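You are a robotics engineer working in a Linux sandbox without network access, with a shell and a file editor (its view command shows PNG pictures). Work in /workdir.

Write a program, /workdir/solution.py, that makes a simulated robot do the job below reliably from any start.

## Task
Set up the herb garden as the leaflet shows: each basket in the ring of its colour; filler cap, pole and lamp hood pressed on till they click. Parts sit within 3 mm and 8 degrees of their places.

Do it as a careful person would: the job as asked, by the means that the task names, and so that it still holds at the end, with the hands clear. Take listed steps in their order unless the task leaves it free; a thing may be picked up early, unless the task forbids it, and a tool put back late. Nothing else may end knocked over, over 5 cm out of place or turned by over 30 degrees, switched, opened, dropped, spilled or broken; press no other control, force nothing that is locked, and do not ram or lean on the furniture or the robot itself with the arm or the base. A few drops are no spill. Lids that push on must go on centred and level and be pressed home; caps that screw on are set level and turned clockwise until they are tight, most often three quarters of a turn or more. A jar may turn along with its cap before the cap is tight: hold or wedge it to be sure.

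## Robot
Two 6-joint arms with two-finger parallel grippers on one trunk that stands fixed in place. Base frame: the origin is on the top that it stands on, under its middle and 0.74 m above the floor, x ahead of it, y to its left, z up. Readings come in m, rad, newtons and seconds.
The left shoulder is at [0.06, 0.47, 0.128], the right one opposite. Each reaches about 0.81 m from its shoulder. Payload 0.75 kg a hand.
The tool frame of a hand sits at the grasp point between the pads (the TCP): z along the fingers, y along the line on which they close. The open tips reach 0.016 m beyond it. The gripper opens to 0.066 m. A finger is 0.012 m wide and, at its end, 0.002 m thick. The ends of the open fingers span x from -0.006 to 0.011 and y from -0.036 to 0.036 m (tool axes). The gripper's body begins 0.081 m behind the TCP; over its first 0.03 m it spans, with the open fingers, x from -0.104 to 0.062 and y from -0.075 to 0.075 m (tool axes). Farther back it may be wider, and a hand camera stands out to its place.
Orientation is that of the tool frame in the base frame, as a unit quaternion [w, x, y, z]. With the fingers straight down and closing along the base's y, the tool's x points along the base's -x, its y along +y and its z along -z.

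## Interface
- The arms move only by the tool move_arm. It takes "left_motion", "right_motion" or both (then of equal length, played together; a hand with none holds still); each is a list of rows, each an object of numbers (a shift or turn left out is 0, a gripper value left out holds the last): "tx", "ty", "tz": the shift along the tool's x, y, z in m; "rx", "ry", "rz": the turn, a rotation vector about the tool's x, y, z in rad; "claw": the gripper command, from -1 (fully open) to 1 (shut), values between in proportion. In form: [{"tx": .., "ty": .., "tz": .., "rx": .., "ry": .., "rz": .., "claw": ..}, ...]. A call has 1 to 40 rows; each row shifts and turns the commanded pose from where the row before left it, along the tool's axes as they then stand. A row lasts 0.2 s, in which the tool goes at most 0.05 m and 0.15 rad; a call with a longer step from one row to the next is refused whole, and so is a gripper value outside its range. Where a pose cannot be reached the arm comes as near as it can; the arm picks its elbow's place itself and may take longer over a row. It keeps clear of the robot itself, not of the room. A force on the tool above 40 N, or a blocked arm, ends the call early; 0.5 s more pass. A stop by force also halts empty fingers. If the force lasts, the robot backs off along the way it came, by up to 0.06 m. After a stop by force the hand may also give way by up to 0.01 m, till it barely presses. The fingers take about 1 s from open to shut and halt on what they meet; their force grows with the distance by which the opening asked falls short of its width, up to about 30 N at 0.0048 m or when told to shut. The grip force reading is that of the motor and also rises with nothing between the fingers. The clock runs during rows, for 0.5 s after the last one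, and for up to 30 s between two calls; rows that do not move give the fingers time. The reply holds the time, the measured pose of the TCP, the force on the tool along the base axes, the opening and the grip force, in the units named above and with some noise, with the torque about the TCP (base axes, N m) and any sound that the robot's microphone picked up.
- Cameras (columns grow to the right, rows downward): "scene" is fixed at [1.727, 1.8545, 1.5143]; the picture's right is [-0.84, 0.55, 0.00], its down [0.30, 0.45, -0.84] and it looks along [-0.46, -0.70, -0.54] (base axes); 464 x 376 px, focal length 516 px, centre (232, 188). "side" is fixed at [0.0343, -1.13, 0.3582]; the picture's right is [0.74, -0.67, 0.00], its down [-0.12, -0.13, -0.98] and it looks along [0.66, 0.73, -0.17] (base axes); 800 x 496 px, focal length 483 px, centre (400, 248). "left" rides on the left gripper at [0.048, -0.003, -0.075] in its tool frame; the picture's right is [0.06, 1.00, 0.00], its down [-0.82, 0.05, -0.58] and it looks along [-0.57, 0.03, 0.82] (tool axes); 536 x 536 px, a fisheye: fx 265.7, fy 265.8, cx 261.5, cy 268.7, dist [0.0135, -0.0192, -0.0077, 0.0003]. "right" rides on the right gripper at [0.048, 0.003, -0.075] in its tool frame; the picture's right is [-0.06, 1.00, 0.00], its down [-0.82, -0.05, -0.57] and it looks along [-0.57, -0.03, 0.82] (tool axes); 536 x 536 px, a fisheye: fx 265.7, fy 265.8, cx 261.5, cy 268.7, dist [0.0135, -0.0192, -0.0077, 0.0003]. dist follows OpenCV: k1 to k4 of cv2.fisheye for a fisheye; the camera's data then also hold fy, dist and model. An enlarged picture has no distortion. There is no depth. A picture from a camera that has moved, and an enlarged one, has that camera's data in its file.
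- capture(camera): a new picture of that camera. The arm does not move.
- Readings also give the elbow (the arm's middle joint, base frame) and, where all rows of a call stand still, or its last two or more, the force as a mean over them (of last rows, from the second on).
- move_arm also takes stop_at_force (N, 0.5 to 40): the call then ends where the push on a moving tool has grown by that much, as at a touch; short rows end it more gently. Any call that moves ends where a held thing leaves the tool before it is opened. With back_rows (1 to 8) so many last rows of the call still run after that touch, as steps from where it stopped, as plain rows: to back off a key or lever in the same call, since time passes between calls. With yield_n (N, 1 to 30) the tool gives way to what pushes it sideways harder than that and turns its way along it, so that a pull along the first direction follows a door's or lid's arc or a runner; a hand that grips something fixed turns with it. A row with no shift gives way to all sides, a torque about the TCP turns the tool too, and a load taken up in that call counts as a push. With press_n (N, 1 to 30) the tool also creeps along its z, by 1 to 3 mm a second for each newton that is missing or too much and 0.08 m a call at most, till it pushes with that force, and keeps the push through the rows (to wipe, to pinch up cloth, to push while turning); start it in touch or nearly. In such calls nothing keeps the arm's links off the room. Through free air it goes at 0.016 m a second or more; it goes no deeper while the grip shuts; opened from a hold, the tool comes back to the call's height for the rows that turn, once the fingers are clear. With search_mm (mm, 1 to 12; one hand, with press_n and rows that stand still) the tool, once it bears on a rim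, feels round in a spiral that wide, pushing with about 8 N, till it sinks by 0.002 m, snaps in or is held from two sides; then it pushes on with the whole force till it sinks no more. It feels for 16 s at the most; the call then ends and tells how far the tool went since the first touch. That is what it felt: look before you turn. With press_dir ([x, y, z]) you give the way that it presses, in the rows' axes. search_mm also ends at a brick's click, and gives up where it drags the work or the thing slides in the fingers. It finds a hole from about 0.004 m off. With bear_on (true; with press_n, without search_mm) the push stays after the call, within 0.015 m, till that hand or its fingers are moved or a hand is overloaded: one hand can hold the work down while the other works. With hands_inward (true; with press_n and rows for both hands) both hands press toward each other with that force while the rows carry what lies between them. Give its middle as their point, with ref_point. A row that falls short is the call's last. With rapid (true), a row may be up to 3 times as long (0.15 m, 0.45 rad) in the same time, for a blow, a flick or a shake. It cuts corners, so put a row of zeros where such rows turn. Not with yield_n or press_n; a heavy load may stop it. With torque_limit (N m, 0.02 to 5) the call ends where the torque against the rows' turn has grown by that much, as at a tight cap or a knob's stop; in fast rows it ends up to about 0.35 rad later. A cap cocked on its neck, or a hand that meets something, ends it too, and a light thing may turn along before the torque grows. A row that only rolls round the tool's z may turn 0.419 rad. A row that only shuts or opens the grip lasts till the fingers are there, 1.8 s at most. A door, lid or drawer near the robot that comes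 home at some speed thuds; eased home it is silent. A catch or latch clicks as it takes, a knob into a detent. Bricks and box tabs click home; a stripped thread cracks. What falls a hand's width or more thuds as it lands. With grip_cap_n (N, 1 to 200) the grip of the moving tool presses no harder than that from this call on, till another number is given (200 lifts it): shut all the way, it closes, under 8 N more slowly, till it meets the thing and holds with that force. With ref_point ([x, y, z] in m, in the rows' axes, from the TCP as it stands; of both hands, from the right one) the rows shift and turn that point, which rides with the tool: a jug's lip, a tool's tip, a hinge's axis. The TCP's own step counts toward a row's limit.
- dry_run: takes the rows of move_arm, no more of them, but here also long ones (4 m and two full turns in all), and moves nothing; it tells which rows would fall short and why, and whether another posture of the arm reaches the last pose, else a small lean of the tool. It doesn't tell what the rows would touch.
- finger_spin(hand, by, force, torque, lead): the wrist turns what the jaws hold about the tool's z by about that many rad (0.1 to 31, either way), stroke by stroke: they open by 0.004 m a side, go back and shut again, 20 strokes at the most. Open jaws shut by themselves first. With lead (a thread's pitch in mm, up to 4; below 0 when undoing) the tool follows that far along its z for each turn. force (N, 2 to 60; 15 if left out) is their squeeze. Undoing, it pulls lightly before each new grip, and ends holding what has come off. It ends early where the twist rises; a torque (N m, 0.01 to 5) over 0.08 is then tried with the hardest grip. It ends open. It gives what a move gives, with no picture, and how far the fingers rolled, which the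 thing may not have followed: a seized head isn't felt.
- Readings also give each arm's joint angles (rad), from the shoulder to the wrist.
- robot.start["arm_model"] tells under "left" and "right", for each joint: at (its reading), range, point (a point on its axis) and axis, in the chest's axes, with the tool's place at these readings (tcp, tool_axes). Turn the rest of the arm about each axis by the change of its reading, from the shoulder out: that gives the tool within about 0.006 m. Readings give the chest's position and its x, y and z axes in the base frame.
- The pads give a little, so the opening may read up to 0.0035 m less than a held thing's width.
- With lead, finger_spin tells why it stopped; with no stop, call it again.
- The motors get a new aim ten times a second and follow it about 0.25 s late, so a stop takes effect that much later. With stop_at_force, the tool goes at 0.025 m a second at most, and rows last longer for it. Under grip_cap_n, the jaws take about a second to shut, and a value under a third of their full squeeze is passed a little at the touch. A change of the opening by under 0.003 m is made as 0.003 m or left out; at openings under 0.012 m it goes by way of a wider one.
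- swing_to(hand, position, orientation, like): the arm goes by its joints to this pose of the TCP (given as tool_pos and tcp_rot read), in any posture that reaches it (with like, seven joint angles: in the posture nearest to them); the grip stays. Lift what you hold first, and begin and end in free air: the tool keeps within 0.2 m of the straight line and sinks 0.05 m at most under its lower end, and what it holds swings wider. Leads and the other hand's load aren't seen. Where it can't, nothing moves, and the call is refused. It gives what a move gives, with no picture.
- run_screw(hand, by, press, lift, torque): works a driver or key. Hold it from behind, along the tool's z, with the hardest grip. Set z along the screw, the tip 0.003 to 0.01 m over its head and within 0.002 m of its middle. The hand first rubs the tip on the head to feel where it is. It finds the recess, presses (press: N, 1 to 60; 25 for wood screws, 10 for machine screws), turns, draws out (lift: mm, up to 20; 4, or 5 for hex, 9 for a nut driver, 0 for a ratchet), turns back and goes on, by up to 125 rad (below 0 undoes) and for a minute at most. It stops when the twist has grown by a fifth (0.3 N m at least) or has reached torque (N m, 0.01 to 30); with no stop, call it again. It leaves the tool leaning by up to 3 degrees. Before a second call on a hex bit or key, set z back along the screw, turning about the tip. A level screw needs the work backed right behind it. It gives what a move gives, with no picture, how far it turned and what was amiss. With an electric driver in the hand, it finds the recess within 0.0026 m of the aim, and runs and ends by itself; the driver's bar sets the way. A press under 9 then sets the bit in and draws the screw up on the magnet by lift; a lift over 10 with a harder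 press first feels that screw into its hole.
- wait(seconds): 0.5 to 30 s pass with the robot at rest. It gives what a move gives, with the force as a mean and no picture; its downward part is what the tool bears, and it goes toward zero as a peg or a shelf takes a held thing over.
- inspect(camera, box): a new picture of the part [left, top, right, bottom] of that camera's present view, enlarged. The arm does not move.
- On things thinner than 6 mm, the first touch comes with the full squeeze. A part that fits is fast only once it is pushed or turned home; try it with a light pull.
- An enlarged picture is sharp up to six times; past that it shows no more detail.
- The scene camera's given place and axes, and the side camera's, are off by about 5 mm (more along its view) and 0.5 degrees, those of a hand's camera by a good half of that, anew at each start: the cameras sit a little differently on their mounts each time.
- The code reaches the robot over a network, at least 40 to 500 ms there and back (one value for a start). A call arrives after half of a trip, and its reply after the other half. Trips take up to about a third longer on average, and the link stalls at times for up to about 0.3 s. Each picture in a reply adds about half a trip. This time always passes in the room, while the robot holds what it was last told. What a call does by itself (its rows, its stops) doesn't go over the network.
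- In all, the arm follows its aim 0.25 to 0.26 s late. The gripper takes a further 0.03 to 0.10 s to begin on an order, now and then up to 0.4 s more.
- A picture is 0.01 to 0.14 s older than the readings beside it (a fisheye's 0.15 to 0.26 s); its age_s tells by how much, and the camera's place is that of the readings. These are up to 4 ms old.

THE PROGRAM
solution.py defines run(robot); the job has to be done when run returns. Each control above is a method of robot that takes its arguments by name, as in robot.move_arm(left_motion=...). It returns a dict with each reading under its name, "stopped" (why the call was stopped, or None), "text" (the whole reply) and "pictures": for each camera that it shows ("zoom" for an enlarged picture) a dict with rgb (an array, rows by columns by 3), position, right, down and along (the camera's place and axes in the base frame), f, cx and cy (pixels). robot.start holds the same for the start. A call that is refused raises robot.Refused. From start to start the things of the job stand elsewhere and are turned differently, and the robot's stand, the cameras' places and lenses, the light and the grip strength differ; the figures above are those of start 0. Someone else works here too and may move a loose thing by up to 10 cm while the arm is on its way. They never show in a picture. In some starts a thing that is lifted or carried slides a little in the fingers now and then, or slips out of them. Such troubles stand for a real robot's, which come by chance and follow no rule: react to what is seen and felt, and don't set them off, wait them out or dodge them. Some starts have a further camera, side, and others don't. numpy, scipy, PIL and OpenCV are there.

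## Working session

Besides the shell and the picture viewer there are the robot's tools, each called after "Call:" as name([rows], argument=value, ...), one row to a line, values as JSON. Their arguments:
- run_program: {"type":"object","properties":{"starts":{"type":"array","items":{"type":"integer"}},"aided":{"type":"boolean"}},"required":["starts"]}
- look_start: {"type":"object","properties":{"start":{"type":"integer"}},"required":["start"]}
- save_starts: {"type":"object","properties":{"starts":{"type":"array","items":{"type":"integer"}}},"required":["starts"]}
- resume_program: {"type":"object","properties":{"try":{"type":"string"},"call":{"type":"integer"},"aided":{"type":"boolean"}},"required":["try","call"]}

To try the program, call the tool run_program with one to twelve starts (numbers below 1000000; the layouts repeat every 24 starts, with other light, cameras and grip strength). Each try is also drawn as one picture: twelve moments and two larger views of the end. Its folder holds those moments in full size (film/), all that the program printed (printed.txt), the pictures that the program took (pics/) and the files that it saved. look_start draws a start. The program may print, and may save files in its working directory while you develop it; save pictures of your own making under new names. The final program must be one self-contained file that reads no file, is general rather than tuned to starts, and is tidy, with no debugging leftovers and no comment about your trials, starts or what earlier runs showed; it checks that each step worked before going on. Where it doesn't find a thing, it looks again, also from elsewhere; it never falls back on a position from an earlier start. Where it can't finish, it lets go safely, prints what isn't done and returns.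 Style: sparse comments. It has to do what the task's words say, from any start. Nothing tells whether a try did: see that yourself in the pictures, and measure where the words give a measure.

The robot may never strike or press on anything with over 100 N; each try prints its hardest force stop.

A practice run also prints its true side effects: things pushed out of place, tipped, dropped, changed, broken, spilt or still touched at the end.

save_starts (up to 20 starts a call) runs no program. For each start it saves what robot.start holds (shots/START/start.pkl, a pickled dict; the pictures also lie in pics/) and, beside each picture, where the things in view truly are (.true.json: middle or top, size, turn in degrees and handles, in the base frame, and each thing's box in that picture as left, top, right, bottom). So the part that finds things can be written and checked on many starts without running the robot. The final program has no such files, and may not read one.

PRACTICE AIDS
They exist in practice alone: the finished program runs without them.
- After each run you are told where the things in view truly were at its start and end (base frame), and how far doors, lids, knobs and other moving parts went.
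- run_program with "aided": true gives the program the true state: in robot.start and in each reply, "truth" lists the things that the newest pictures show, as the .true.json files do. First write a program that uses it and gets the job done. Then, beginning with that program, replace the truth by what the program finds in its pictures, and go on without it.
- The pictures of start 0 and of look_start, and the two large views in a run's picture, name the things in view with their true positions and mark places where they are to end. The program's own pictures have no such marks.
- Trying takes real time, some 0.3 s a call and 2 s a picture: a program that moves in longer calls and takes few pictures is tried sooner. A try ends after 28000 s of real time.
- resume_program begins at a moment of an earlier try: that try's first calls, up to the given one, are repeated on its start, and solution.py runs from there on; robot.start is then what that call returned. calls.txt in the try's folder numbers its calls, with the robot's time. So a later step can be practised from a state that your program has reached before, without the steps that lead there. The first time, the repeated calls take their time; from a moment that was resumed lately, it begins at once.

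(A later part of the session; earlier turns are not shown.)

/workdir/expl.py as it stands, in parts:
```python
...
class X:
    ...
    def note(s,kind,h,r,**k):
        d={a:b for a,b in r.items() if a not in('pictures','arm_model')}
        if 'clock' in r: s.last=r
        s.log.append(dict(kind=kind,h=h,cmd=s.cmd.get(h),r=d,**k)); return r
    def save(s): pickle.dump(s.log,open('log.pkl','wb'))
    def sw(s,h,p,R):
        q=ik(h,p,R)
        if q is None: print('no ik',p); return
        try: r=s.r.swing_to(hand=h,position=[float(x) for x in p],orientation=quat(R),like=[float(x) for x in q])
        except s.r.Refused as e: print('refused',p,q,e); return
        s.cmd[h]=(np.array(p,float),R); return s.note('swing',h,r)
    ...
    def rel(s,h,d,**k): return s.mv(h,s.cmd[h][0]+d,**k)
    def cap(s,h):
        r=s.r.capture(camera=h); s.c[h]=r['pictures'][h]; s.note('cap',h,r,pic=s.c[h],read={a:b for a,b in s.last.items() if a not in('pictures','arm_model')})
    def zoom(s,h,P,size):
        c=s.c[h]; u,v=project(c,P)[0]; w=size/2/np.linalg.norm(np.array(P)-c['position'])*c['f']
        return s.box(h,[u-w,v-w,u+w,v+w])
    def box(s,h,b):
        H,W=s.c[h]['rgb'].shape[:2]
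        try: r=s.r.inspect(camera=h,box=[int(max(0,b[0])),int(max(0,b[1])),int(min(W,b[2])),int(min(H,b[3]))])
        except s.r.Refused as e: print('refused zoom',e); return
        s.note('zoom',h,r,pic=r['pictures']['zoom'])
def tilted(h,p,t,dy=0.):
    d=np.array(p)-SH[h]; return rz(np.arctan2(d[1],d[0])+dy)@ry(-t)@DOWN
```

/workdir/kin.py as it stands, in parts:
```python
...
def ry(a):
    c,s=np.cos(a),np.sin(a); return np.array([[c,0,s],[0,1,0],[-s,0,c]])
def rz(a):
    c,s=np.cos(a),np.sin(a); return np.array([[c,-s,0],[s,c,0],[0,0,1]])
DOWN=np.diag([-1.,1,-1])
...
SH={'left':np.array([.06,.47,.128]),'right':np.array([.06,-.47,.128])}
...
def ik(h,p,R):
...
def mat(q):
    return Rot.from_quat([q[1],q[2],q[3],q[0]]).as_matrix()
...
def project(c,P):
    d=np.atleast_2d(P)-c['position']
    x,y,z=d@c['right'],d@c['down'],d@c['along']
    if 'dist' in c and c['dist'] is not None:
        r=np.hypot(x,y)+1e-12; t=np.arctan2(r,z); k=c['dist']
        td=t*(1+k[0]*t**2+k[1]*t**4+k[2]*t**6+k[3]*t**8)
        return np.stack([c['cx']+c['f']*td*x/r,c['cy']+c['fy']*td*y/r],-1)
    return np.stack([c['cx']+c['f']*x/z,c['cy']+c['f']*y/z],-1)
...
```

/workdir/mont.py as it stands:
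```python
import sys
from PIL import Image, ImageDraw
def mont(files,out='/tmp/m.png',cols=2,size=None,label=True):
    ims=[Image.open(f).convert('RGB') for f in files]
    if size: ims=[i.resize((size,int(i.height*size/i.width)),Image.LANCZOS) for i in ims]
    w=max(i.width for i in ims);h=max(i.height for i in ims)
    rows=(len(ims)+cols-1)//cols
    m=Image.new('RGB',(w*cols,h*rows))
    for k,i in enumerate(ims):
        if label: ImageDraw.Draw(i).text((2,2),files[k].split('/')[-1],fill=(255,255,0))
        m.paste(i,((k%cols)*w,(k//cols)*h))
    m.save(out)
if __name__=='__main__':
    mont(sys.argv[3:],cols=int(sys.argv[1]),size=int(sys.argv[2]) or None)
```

View /tmp/m.png

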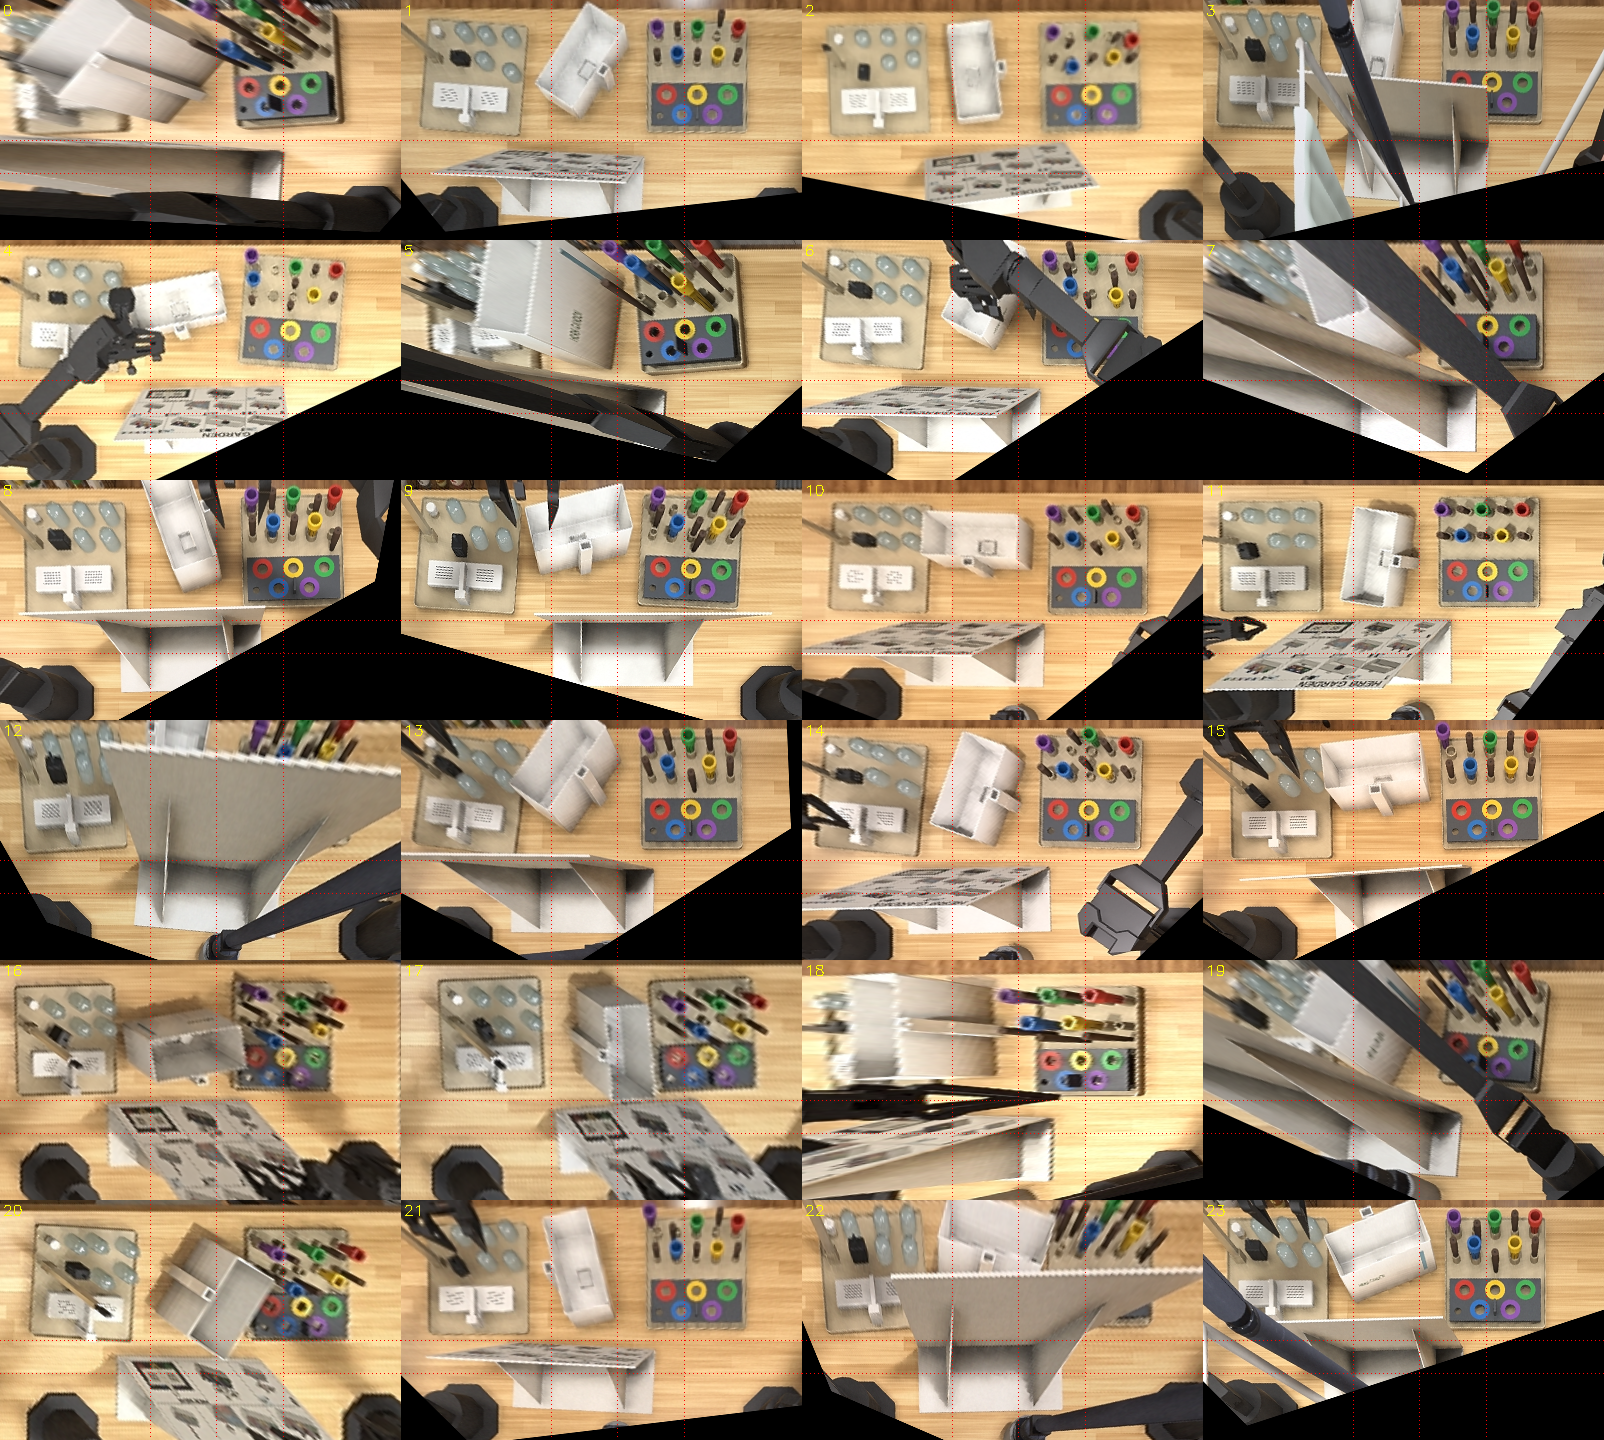

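```bash
cd /workdir
(cat kin.py expl.py; cat <<'E'
def run(robot):
    x=X(robot); A=np.array
    h='right'; x.sw(h,[.36,-.4,.2],DOWN); rng=np.random.default_rng(1)
    D=A([.415,-.225,.016])
    k=0
    while k<22:
        az=rng.uniform(-.6,1.7); el=rng.uniform(.15,1.0); d=rng.uniform(.16,.26)
        cp=D+d*A([-np.sin(el)*np.cos(az),-np.sin(el)*np.sin(az),np.cos(el)])
        R=rz(az+rng.uniform(-.2,.2))@ry(-(el-.61+rng.uniform(.25,.5)))@DOWN
        p=cp-R@[.048,0,-.076]; q=ik(h,p,R)
        if q is None or p[2]<.1 or q[5]>2.1 or (cp[0]<.33 and cp[1]>-.25): continue
        if x.sw(h,p,R) is None: continue
        k+=1; x.note('wait',h,robot.wait(seconds=.5)); x.cap(h)
        if k<5: x.box(h,[120,20,410,310])
    for t,p in ((.5,[.5,-.2,.13]),(.6,[.56,-.15,.13]),(.2,[.45,-.25,.13])):
        x.sw(h,p,tilted(h,p,t)); x.cap(h)
    x.sw(h,[.36,-.5,.2],DOWN)
    h='left'; x.sw(h,[.40,.25,.25],DOWN)
    D=A([.49,.1,.05]); k=0
    while k<16:
        az=rng.uniform(-1.7,0); el=rng.uniform(.15,.9); d=rng.uniform(.22,.3)
        cp=D+d*A([-np.sin(el)*np.cos(az),-np.sin(el)*np.sin(az),np.cos(el)])
        R=rz(az+rng.uniform(-.2,.2))@ry(-(el-.61+rng.uniform(.3,.6)))@DOWN
        p=cp-R@[.048,0,-.076]; q=ik(h,p,R)
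        if q is None or p[2]<.17 or q[5]>2.1 or cp[0]<.33: continue
        if x.sw(h,p,R) is None: continue
        k+=1; x.note('wait',h,robot.wait(seconds=.5)); x.cap(h)
        if k<7: x.box(h,[120,20,410,310])
    for p,yw,t in (([.36,.4,.2],0,0),([.38,.33,.16],.3,-.2),([.34,.38,.13],-.2,.1),([.38,.45,.15],-1.2,0),([.4,.3,.15],1.2,0),([.42,.37,.16],2.4,0)):
        x.sw(h,p,rz(yw)@ry(-t)@DOWN); x.note('wait',h,robot.wait(seconds=.5)); x.cap(h); x.zoom(h,[.39,.39,.03],.2)
    x.sw(h,[.36,.3,.2],DOWN)
    for c in (-1,-.5,0,.5,1):
        x.rel(h,A([0,0,0]),claw=c,hold=4); x.cap(h)
    x.save()
E
) > solution.py
```

```text
(no output)
```

Call:
run_program(starts=[0,1], aided=true)

```text
start 0: the program ran to its end; ended at 202 s after 168 calls; force stops 0; side effects: none; picture: runs/008_start0/film.png
truly, at the start (base frame, m): herb garden tank middle [0.483, 0.097, 0.038], turned 138.0 degrees; water pump middle [0.5, 0.461, 0.025], turned -176.0 degrees; grow deck middle [0.422, -0.233, 0.018], turned 94.0 degrees; green seed basket middle [0.626, -0.22, 0.026], turned 94.0 degrees; peat cone middle [0.63, -0.277, 0.029], turned 94.0 degrees; sprouting dome middle [0.612, 0.309, 0.021], turned 92.0 degrees; yellow seed basket middle [0.555, -0.282, 0.026], turned 94.0 degrees; peat cone middle [0.583, -0.164, 0.029], turned -58.0 degrees; sprouting dome middle [0.609, 0.384, 0.021], turned 92.0 degrees; red seed basket middle [0.633, -0.335, 0.026], turned 94.0 degrees; peat cone middle [0.559, -0.34, 0.029], turned 94.0 degrees; sprouting dome middle [0.607, 0.459, 0.021], turned 92.0 degrees; purple seed basket middle [0.619, -0.104, 0.026], turned 94.0 degrees; peat cone middle [0.519, -0.237, 0.029], turned 109.0 degrees; sprouting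 dome middle [0.537, 0.307, 0.021], turned 92.0 degrees; blue seed basket middle [0.514, -0.172, 0.026], turned -57.0 degrees
truly, at the end (base frame, m): herb garden tank middle [0.483, 0.097, 0.038], turned 138.0 degrees; water pump middle [0.5, 0.461, 0.025], turned -176.0 degrees; grow deck middle [0.422, -0.233, 0.018], turned 94.0 degrees; green seed basket middle [0.626, -0.22, 0.026], turned 94.0 degrees; peat cone middle [0.63, -0.277, 0.029], turned 94.0 degrees; sprouting dome middle [0.612, 0.309, 0.021], turned 92.0 degrees; yellow seed basket middle [0.555, -0.282, 0.026], turned 94.0 degrees; peat cone middle [0.583, -0.164, 0.029], turned -58.0 degrees; sprouting dome middle [0.609, 0.384, 0.021], turned 92.0 degrees; red seed basket middle [0.633, -0.335, 0.026], turned 94.0 degrees; peat cone middle [0.559, -0.34, 0.029], turned 94.0 degrees; sprouting dome middle [0.607, 0.459, 0.021], turned 92.0 degrees; purple seed basket middle [0.619, -0.104, 0.026], turned 94.0 degrees; peat cone middle [0.519, -0.237, 0.029], turned 109.0 degrees; sprouting dome middle [0.537, 0.307, 0.021], turned 92.0 degrees; blue seed basket middle [0.514, -0.172, 0.026], turned -57.0 degrees

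start 1: the program ran to its end; ended at 168 s after 168 calls; force stops 0; side effects: none; picture: runs/008_start1/film.png
truly, at the start (base frame, m): herb garden tank middle [0.502, 0.09, 0.038], turned 147.0 degrees; water pump middle [0.536, 0.472, 0.025], turned 86.0 degrees; grow deck middle [0.405, -0.225, 0.018], turned 90.0 degrees; green seed basket middle [0.61, -0.225, 0.026], turned 90.0 degrees; peat cone middle [0.644, -0.292, 0.029], turned 67.0 degrees; sprouting dome middle [0.6, 0.322, 0.021], turned 86.0 degrees; yellow seed basket middle [0.535, -0.283, 0.026], turned 90.0 degrees; peat cone middle [0.61, -0.167, 0.029], turned 90.0 degrees; sprouting dome middle [0.606, 0.396, 0.021], turned 86.0 degrees; red seed basket middle [0.61, -0.341, 0.026], turned 90.0 degrees; peat cone middle [0.535, -0.341, 0.029], turned 90.0 degrees; sprouting dome middle [0.614, 0.461, 0.021], turned -113.0 degrees; purple seed basket middle [0.61, -0.109, 0.026], turned 90.0 degrees; peat cone middle [0.535, -0.225, 0.029], turned 90.0 degrees; sprouting dome middle [0.497, 0.321, 0.021], turned 90.0 degrees; blue seed basket middle [0.535, -0.167, 0.026], turned 90.0 degrees
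truly, at the end (base frame, m): herb garden tank middle [0.502, 0.09, 0.038], turned 147.0 degrees; water pump middle [0.536, 0.472, 0.025], turned 86.0 degrees; grow deck middle [0.405, -0.225, 0.018], turned 90.0 degrees; green seed basket middle [0.61, -0.225, 0.026], turned 90.0 degrees; peat cone middle [0.644, -0.292, 0.029], turned 67.0 degrees; sprouting dome middle [0.6, 0.322, 0.021], turned 86.0 degrees; yellow seed basket middle [0.535, -0.283, 0.026], turned 90.0 degrees; peat cone middle [0.61, -0.167, 0.029], turned 90.0 degrees; sprouting dome middle [0.606, 0.396, 0.021], turned 86.0 degrees; red seed basket middle [0.61, -0.341, 0.026], turned 90.0 degrees; peat cone middle [0.535, -0.341, 0.029], turned 90.0 degrees; sprouting dome middle [0.614, 0.461, 0.021], turned -113.0 degrees; purple seed basket middle [0.61, -0.109, 0.026], turned 90.0 degrees; peat cone middle [0.535, -0.225, 0.029], turned 90.0 degrees; sprouting dome middle [0.497, 0.321, 0.021], turned 90.0 degrees; blue seed basket middle [0.535, -0.167, 0.026], turned 90.0 degrees
```

```bash
cd /workdir; ls runs; cd runs/008_start0/pics; python3 /workdir/mont.py 6 268 $(ls *.png | grep -v ^000 | awk 'NR%3==1' | head -24)
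```

```text
003_start0
004_start0
005_start0
006_start0
007_start0
008_start0
008_start1
```

View /tmp/m.png

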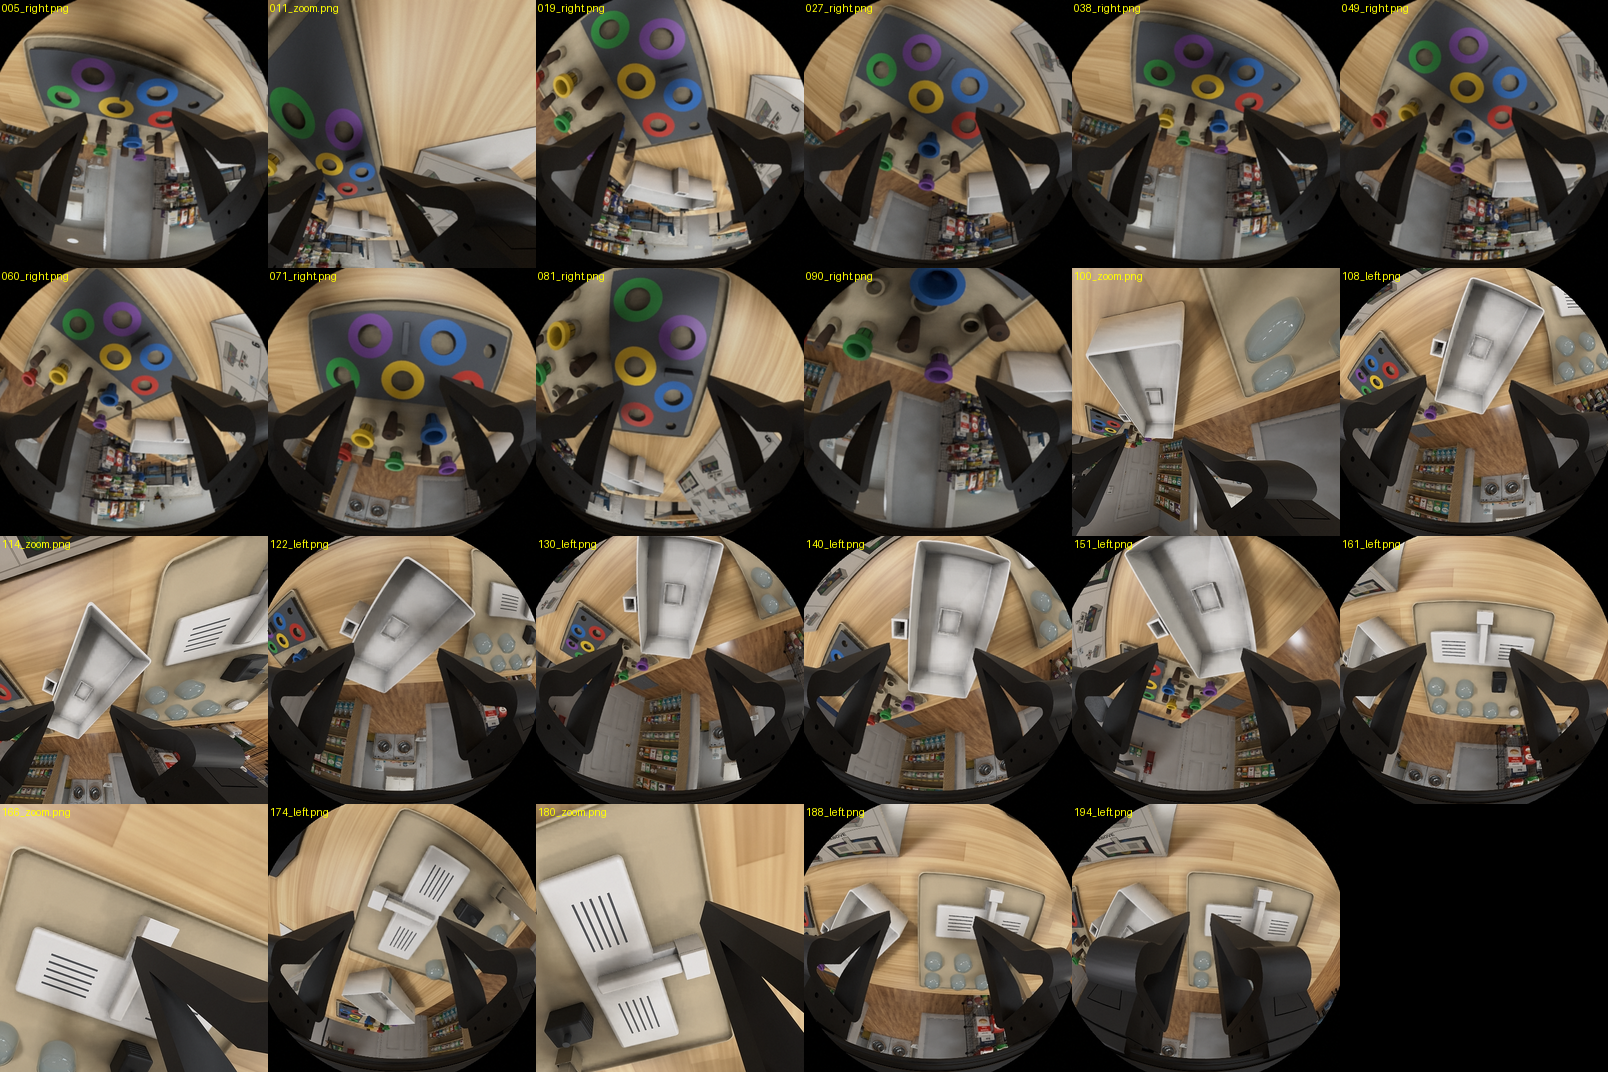

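```bash
cd /workdir; cat > vis0.py <<'E'
import pickle,cv2
from kin import *
np.set_printoptions(linewidth=200,suppress=True)
def rect(c,ctr,yaw,z,w,h,res):
    a=np.arange(-w/2,w/2,res);b=np.arange(h/2,-h/2,-res);A,B=np.meshgrid(a,b)
    P=np.stack([A.ravel(),B.ravel(),0*A.ravel()],1)@rz(yaw).T+[ctr[0],ctr[1],z]
    uv=project(c,P).reshape(*A.shape,2).astype(np.float32)
    return cv2.remap(c['rgb'],uv[...,0],uv[...,1],cv2.INTER_CUBIC)
def grid(im,res,step=.01):
    h,w=im.shape[:2];n=step/res
    for k in range(-40,41):
        x=int(round(w/2+k*n));y=int(round(h/2+k*n));col=(255,0,0) if k%5==0 else (0,255,255)
        if 0<=x<w: im[::6,x]=col
        if 0<=y<h: im[y,::6]=col
    return im
def show(ims,cols,out='/tmp/m.png'):
    h=max(i.shape[0] for i in ims);w=max(i.shape[1] for i in ims);rows=-(-len(ims)//cols)
    m=np.zeros((rows*h,cols*w,3),np.uint8)
    for k,i in enumerate(ims): m[k//cols*h:k//cols*h+i.shape[0],k%cols*w:k%cols*w+i.shape[1]]=i
    cv2.imwrite(out,m[...,::-1])
def load(run): return pickle.load(open(f'runs/{run}/log.pkl','rb'))
E
python3 - <<'E'
from vis0 import *
L=load('008_start1');C=[e for e in L if e['kind']=='cap']
R=[e for e in C if e['h']=='right'];Lf=[e for e in C if e['h']=='left']
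ims=[grid(rect(R[i]['pic'],[.405,-.225],np.radians(90),.016,.32,.2,.0004),.0004) for i in (7,18)]
ims+=[grid(rect(Lf[i]['pic'],[.502,.09],np.radians(147),z,.32,.2,.0004),.0004) for i,z in ((3,.075),(3,.01))]
show(ims,2)
E
```

```text
(no output)
```

View /tmp/m.png

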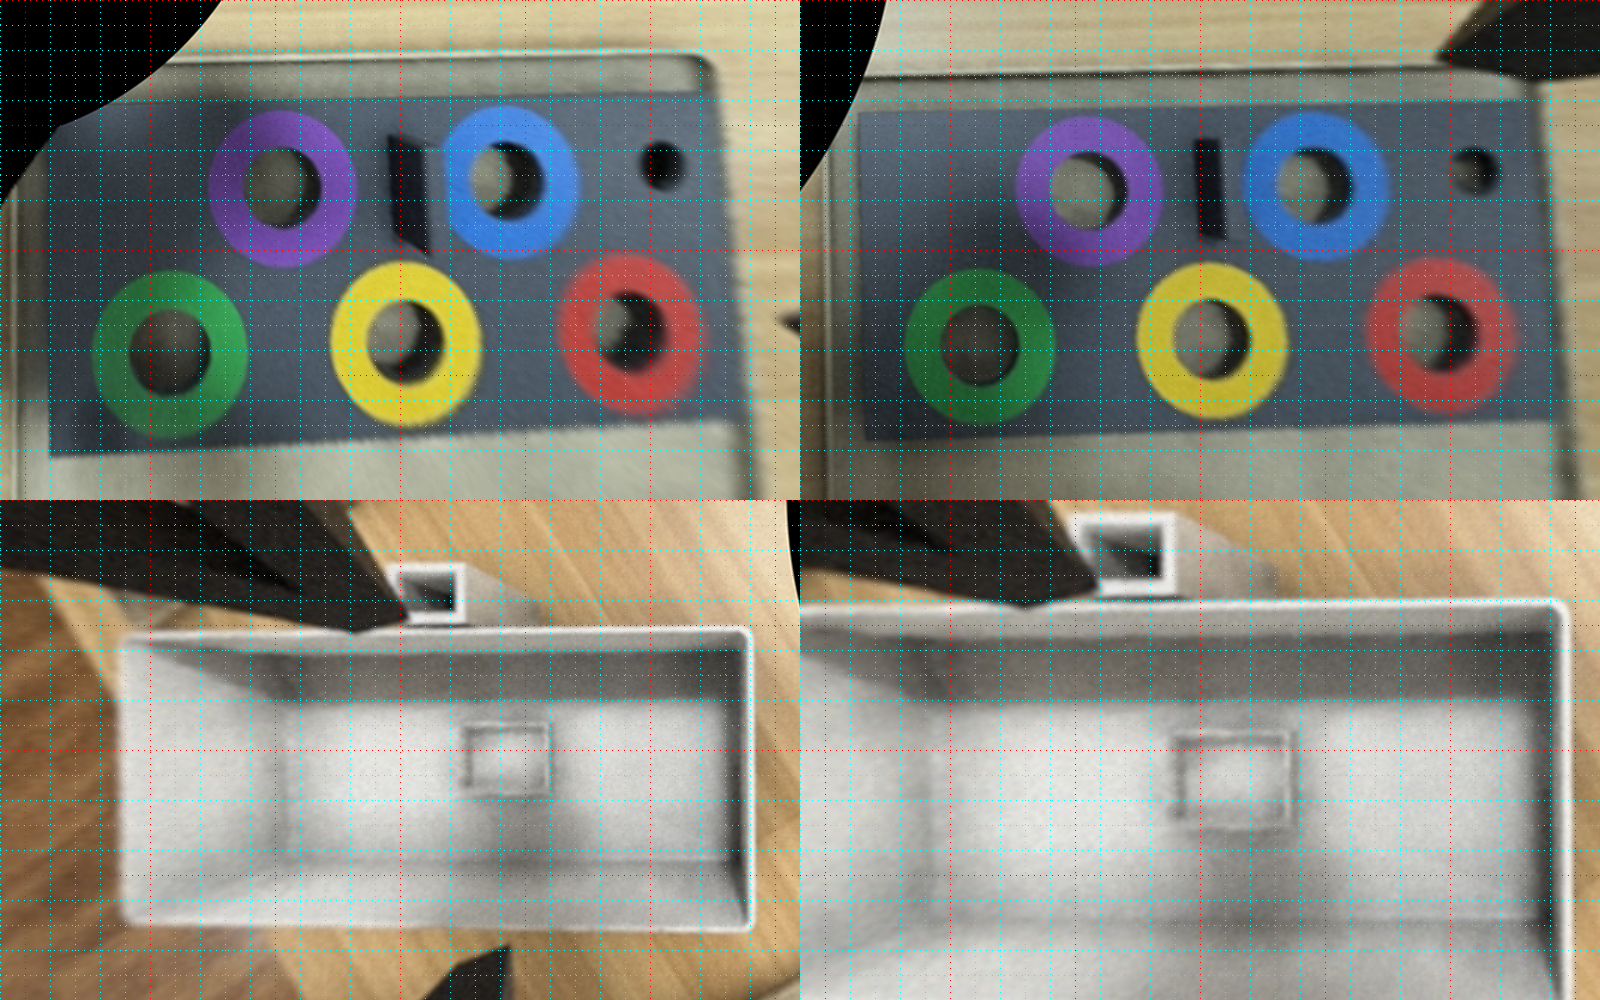

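```bash
cd /workdir; python3 - <<'E'
from vis0 import *
L=load('008_start0');C=[e for e in L if e['kind']=='cap'][-5:]
ims=[]
for e in C[::2]:
    print(e['read']['left_finger_gap'])
    im=(255*(e['pic']['rgb']/255.)**.55).astype(np.uint8)
    ims.append(im)
print([e['read']['left_finger_gap'] for e in C])
Z=[e for e in L if e['kind']=='zoom']
for e in (Z[-1],Z[-2],Z[-6]):
    ims.append((255*(e['pic']['rgb']/255.)**.55).astype(np.uint8)); print(e['pic']['f'],e['pic']['cx'],e['pic']['cy'])
show(ims,3)
E
```

```text
0.0659
0.0329
0.0
[0.0659, 0.05, 0.0329, 0.0159, 0.0]
414.0 274.4 411.4
512.2 177.0 283.3
527.7 297.2 468.2
```

View /tmp/m.png

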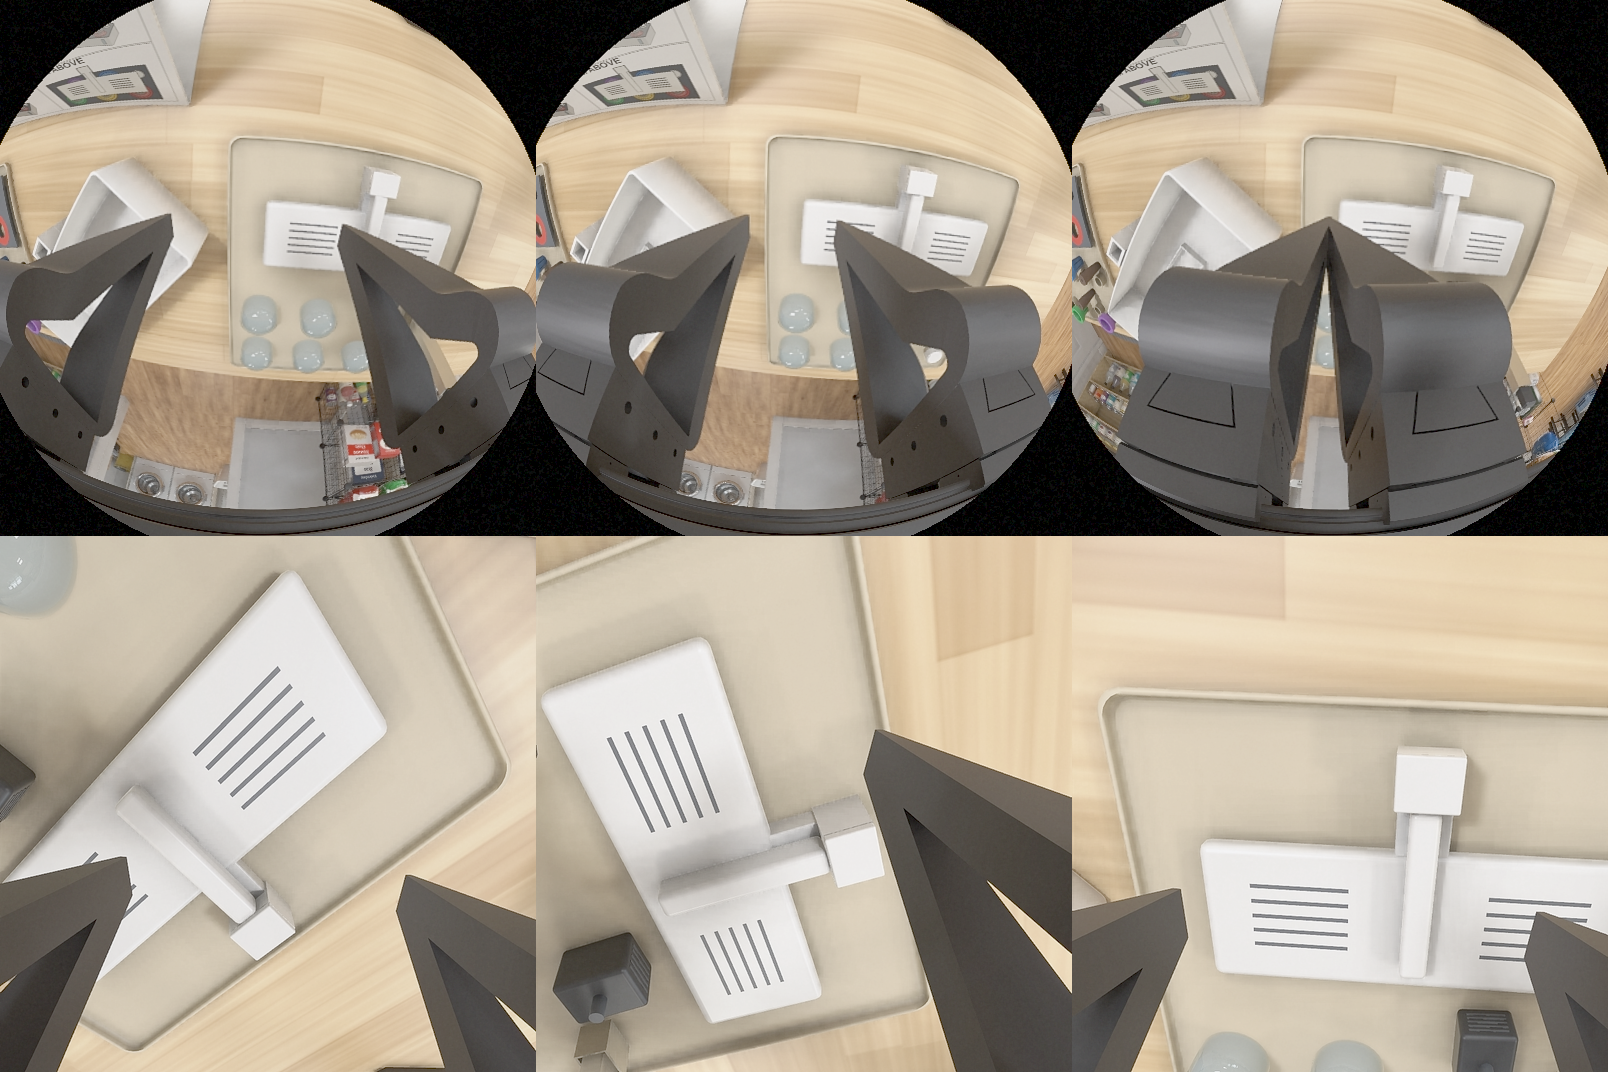

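```bash
cd /workdir; python3 - <<'E'
from vis0 import *
L=load('008_start0');C=[e for e in L if e['kind']=='cap'][-5:]
def toolcam(c,h):
    s=1 if h=='left' else -1
    a=np.array([-.574,.0343*s,.818]);r=np.array([.06*s,.998,0]);a/=np.linalg.norm(a);r-=a*(r@a);r/=np.linalg.norm(r)
    return dict(c,position=np.array([.048,-.003*s,-.076]),right=r,along=a,down=np.cross(a,r))
ims=[]
for e in C[:2]:
  for sg in(-1,1):
    c=toolcam(e['pic'],'left');g=e['read']['left_finger_gap']
    res=.0003
    A,B=np.meshgrid(np.arange(-.06,.06,res),np.arange(.08,-.08,-res))
    P=np.stack([A.ravel(),0*A.ravel()+sg*g/2,B.ravel()],1)
    uv=project(c,P).reshape(*A.shape,2).astype(np.float32)
    im=(255*(c['rgb']/255.)**.55).astype(np.uint8)
    ims.append(grid(cv2.remap(im,uv[...,0],uv[...,1],cv2.INTER_CUBIC),res))
show(ims,4)
for s in (0,1,2,3):
  st=pickle.load(open(f'shots/{s}/start.pkl','rb'))
  for h in SH:
    c=st['pictures'][h];R=mat(st[h+'_tcp_rot']);print(h,(R.T@(c['position']-st[h+'_tool_pos'])*1e3).round(1),(R.T@c['along']).round(4),(R.T@c['right']).round(4))
E
```

```text
left [ 48.3  -3.9 -75.4] [-0.5758  0.0343  0.8169] [0.0603 0.9982 0.0006]
right [ 47.7   2.4 -76.3] [-0.5742 -0.0334  0.818 ] [-0.0599  0.9982 -0.0014]
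left [ 48.9  -3.8 -75.8] [-0.5739  0.0352  0.8181] [ 0.0589  0.9982 -0.0015]
right [ 48.    2.7 -76.6] [-0.5728 -0.0353  0.8189] [-0.0602  0.9982  0.0011]
left [ 48.2  -1.7 -75.7] [-0.5743  0.0364  0.8178] [ 0.0608  0.9981 -0.0017]
right [ 47.6   3.4 -76.5] [-0.5744 -0.0334  0.8179] [-0.0597  0.9983 -0.0011]
left [ 49.   -3.3 -76. ] [-0.5756  0.0341  0.8171] [0.0609 0.9981 0.0012]
right [ 48.    2.6 -76.5] [-0.574  -0.0351  0.8181] [-0.0586  0.9982  0.0016]
```

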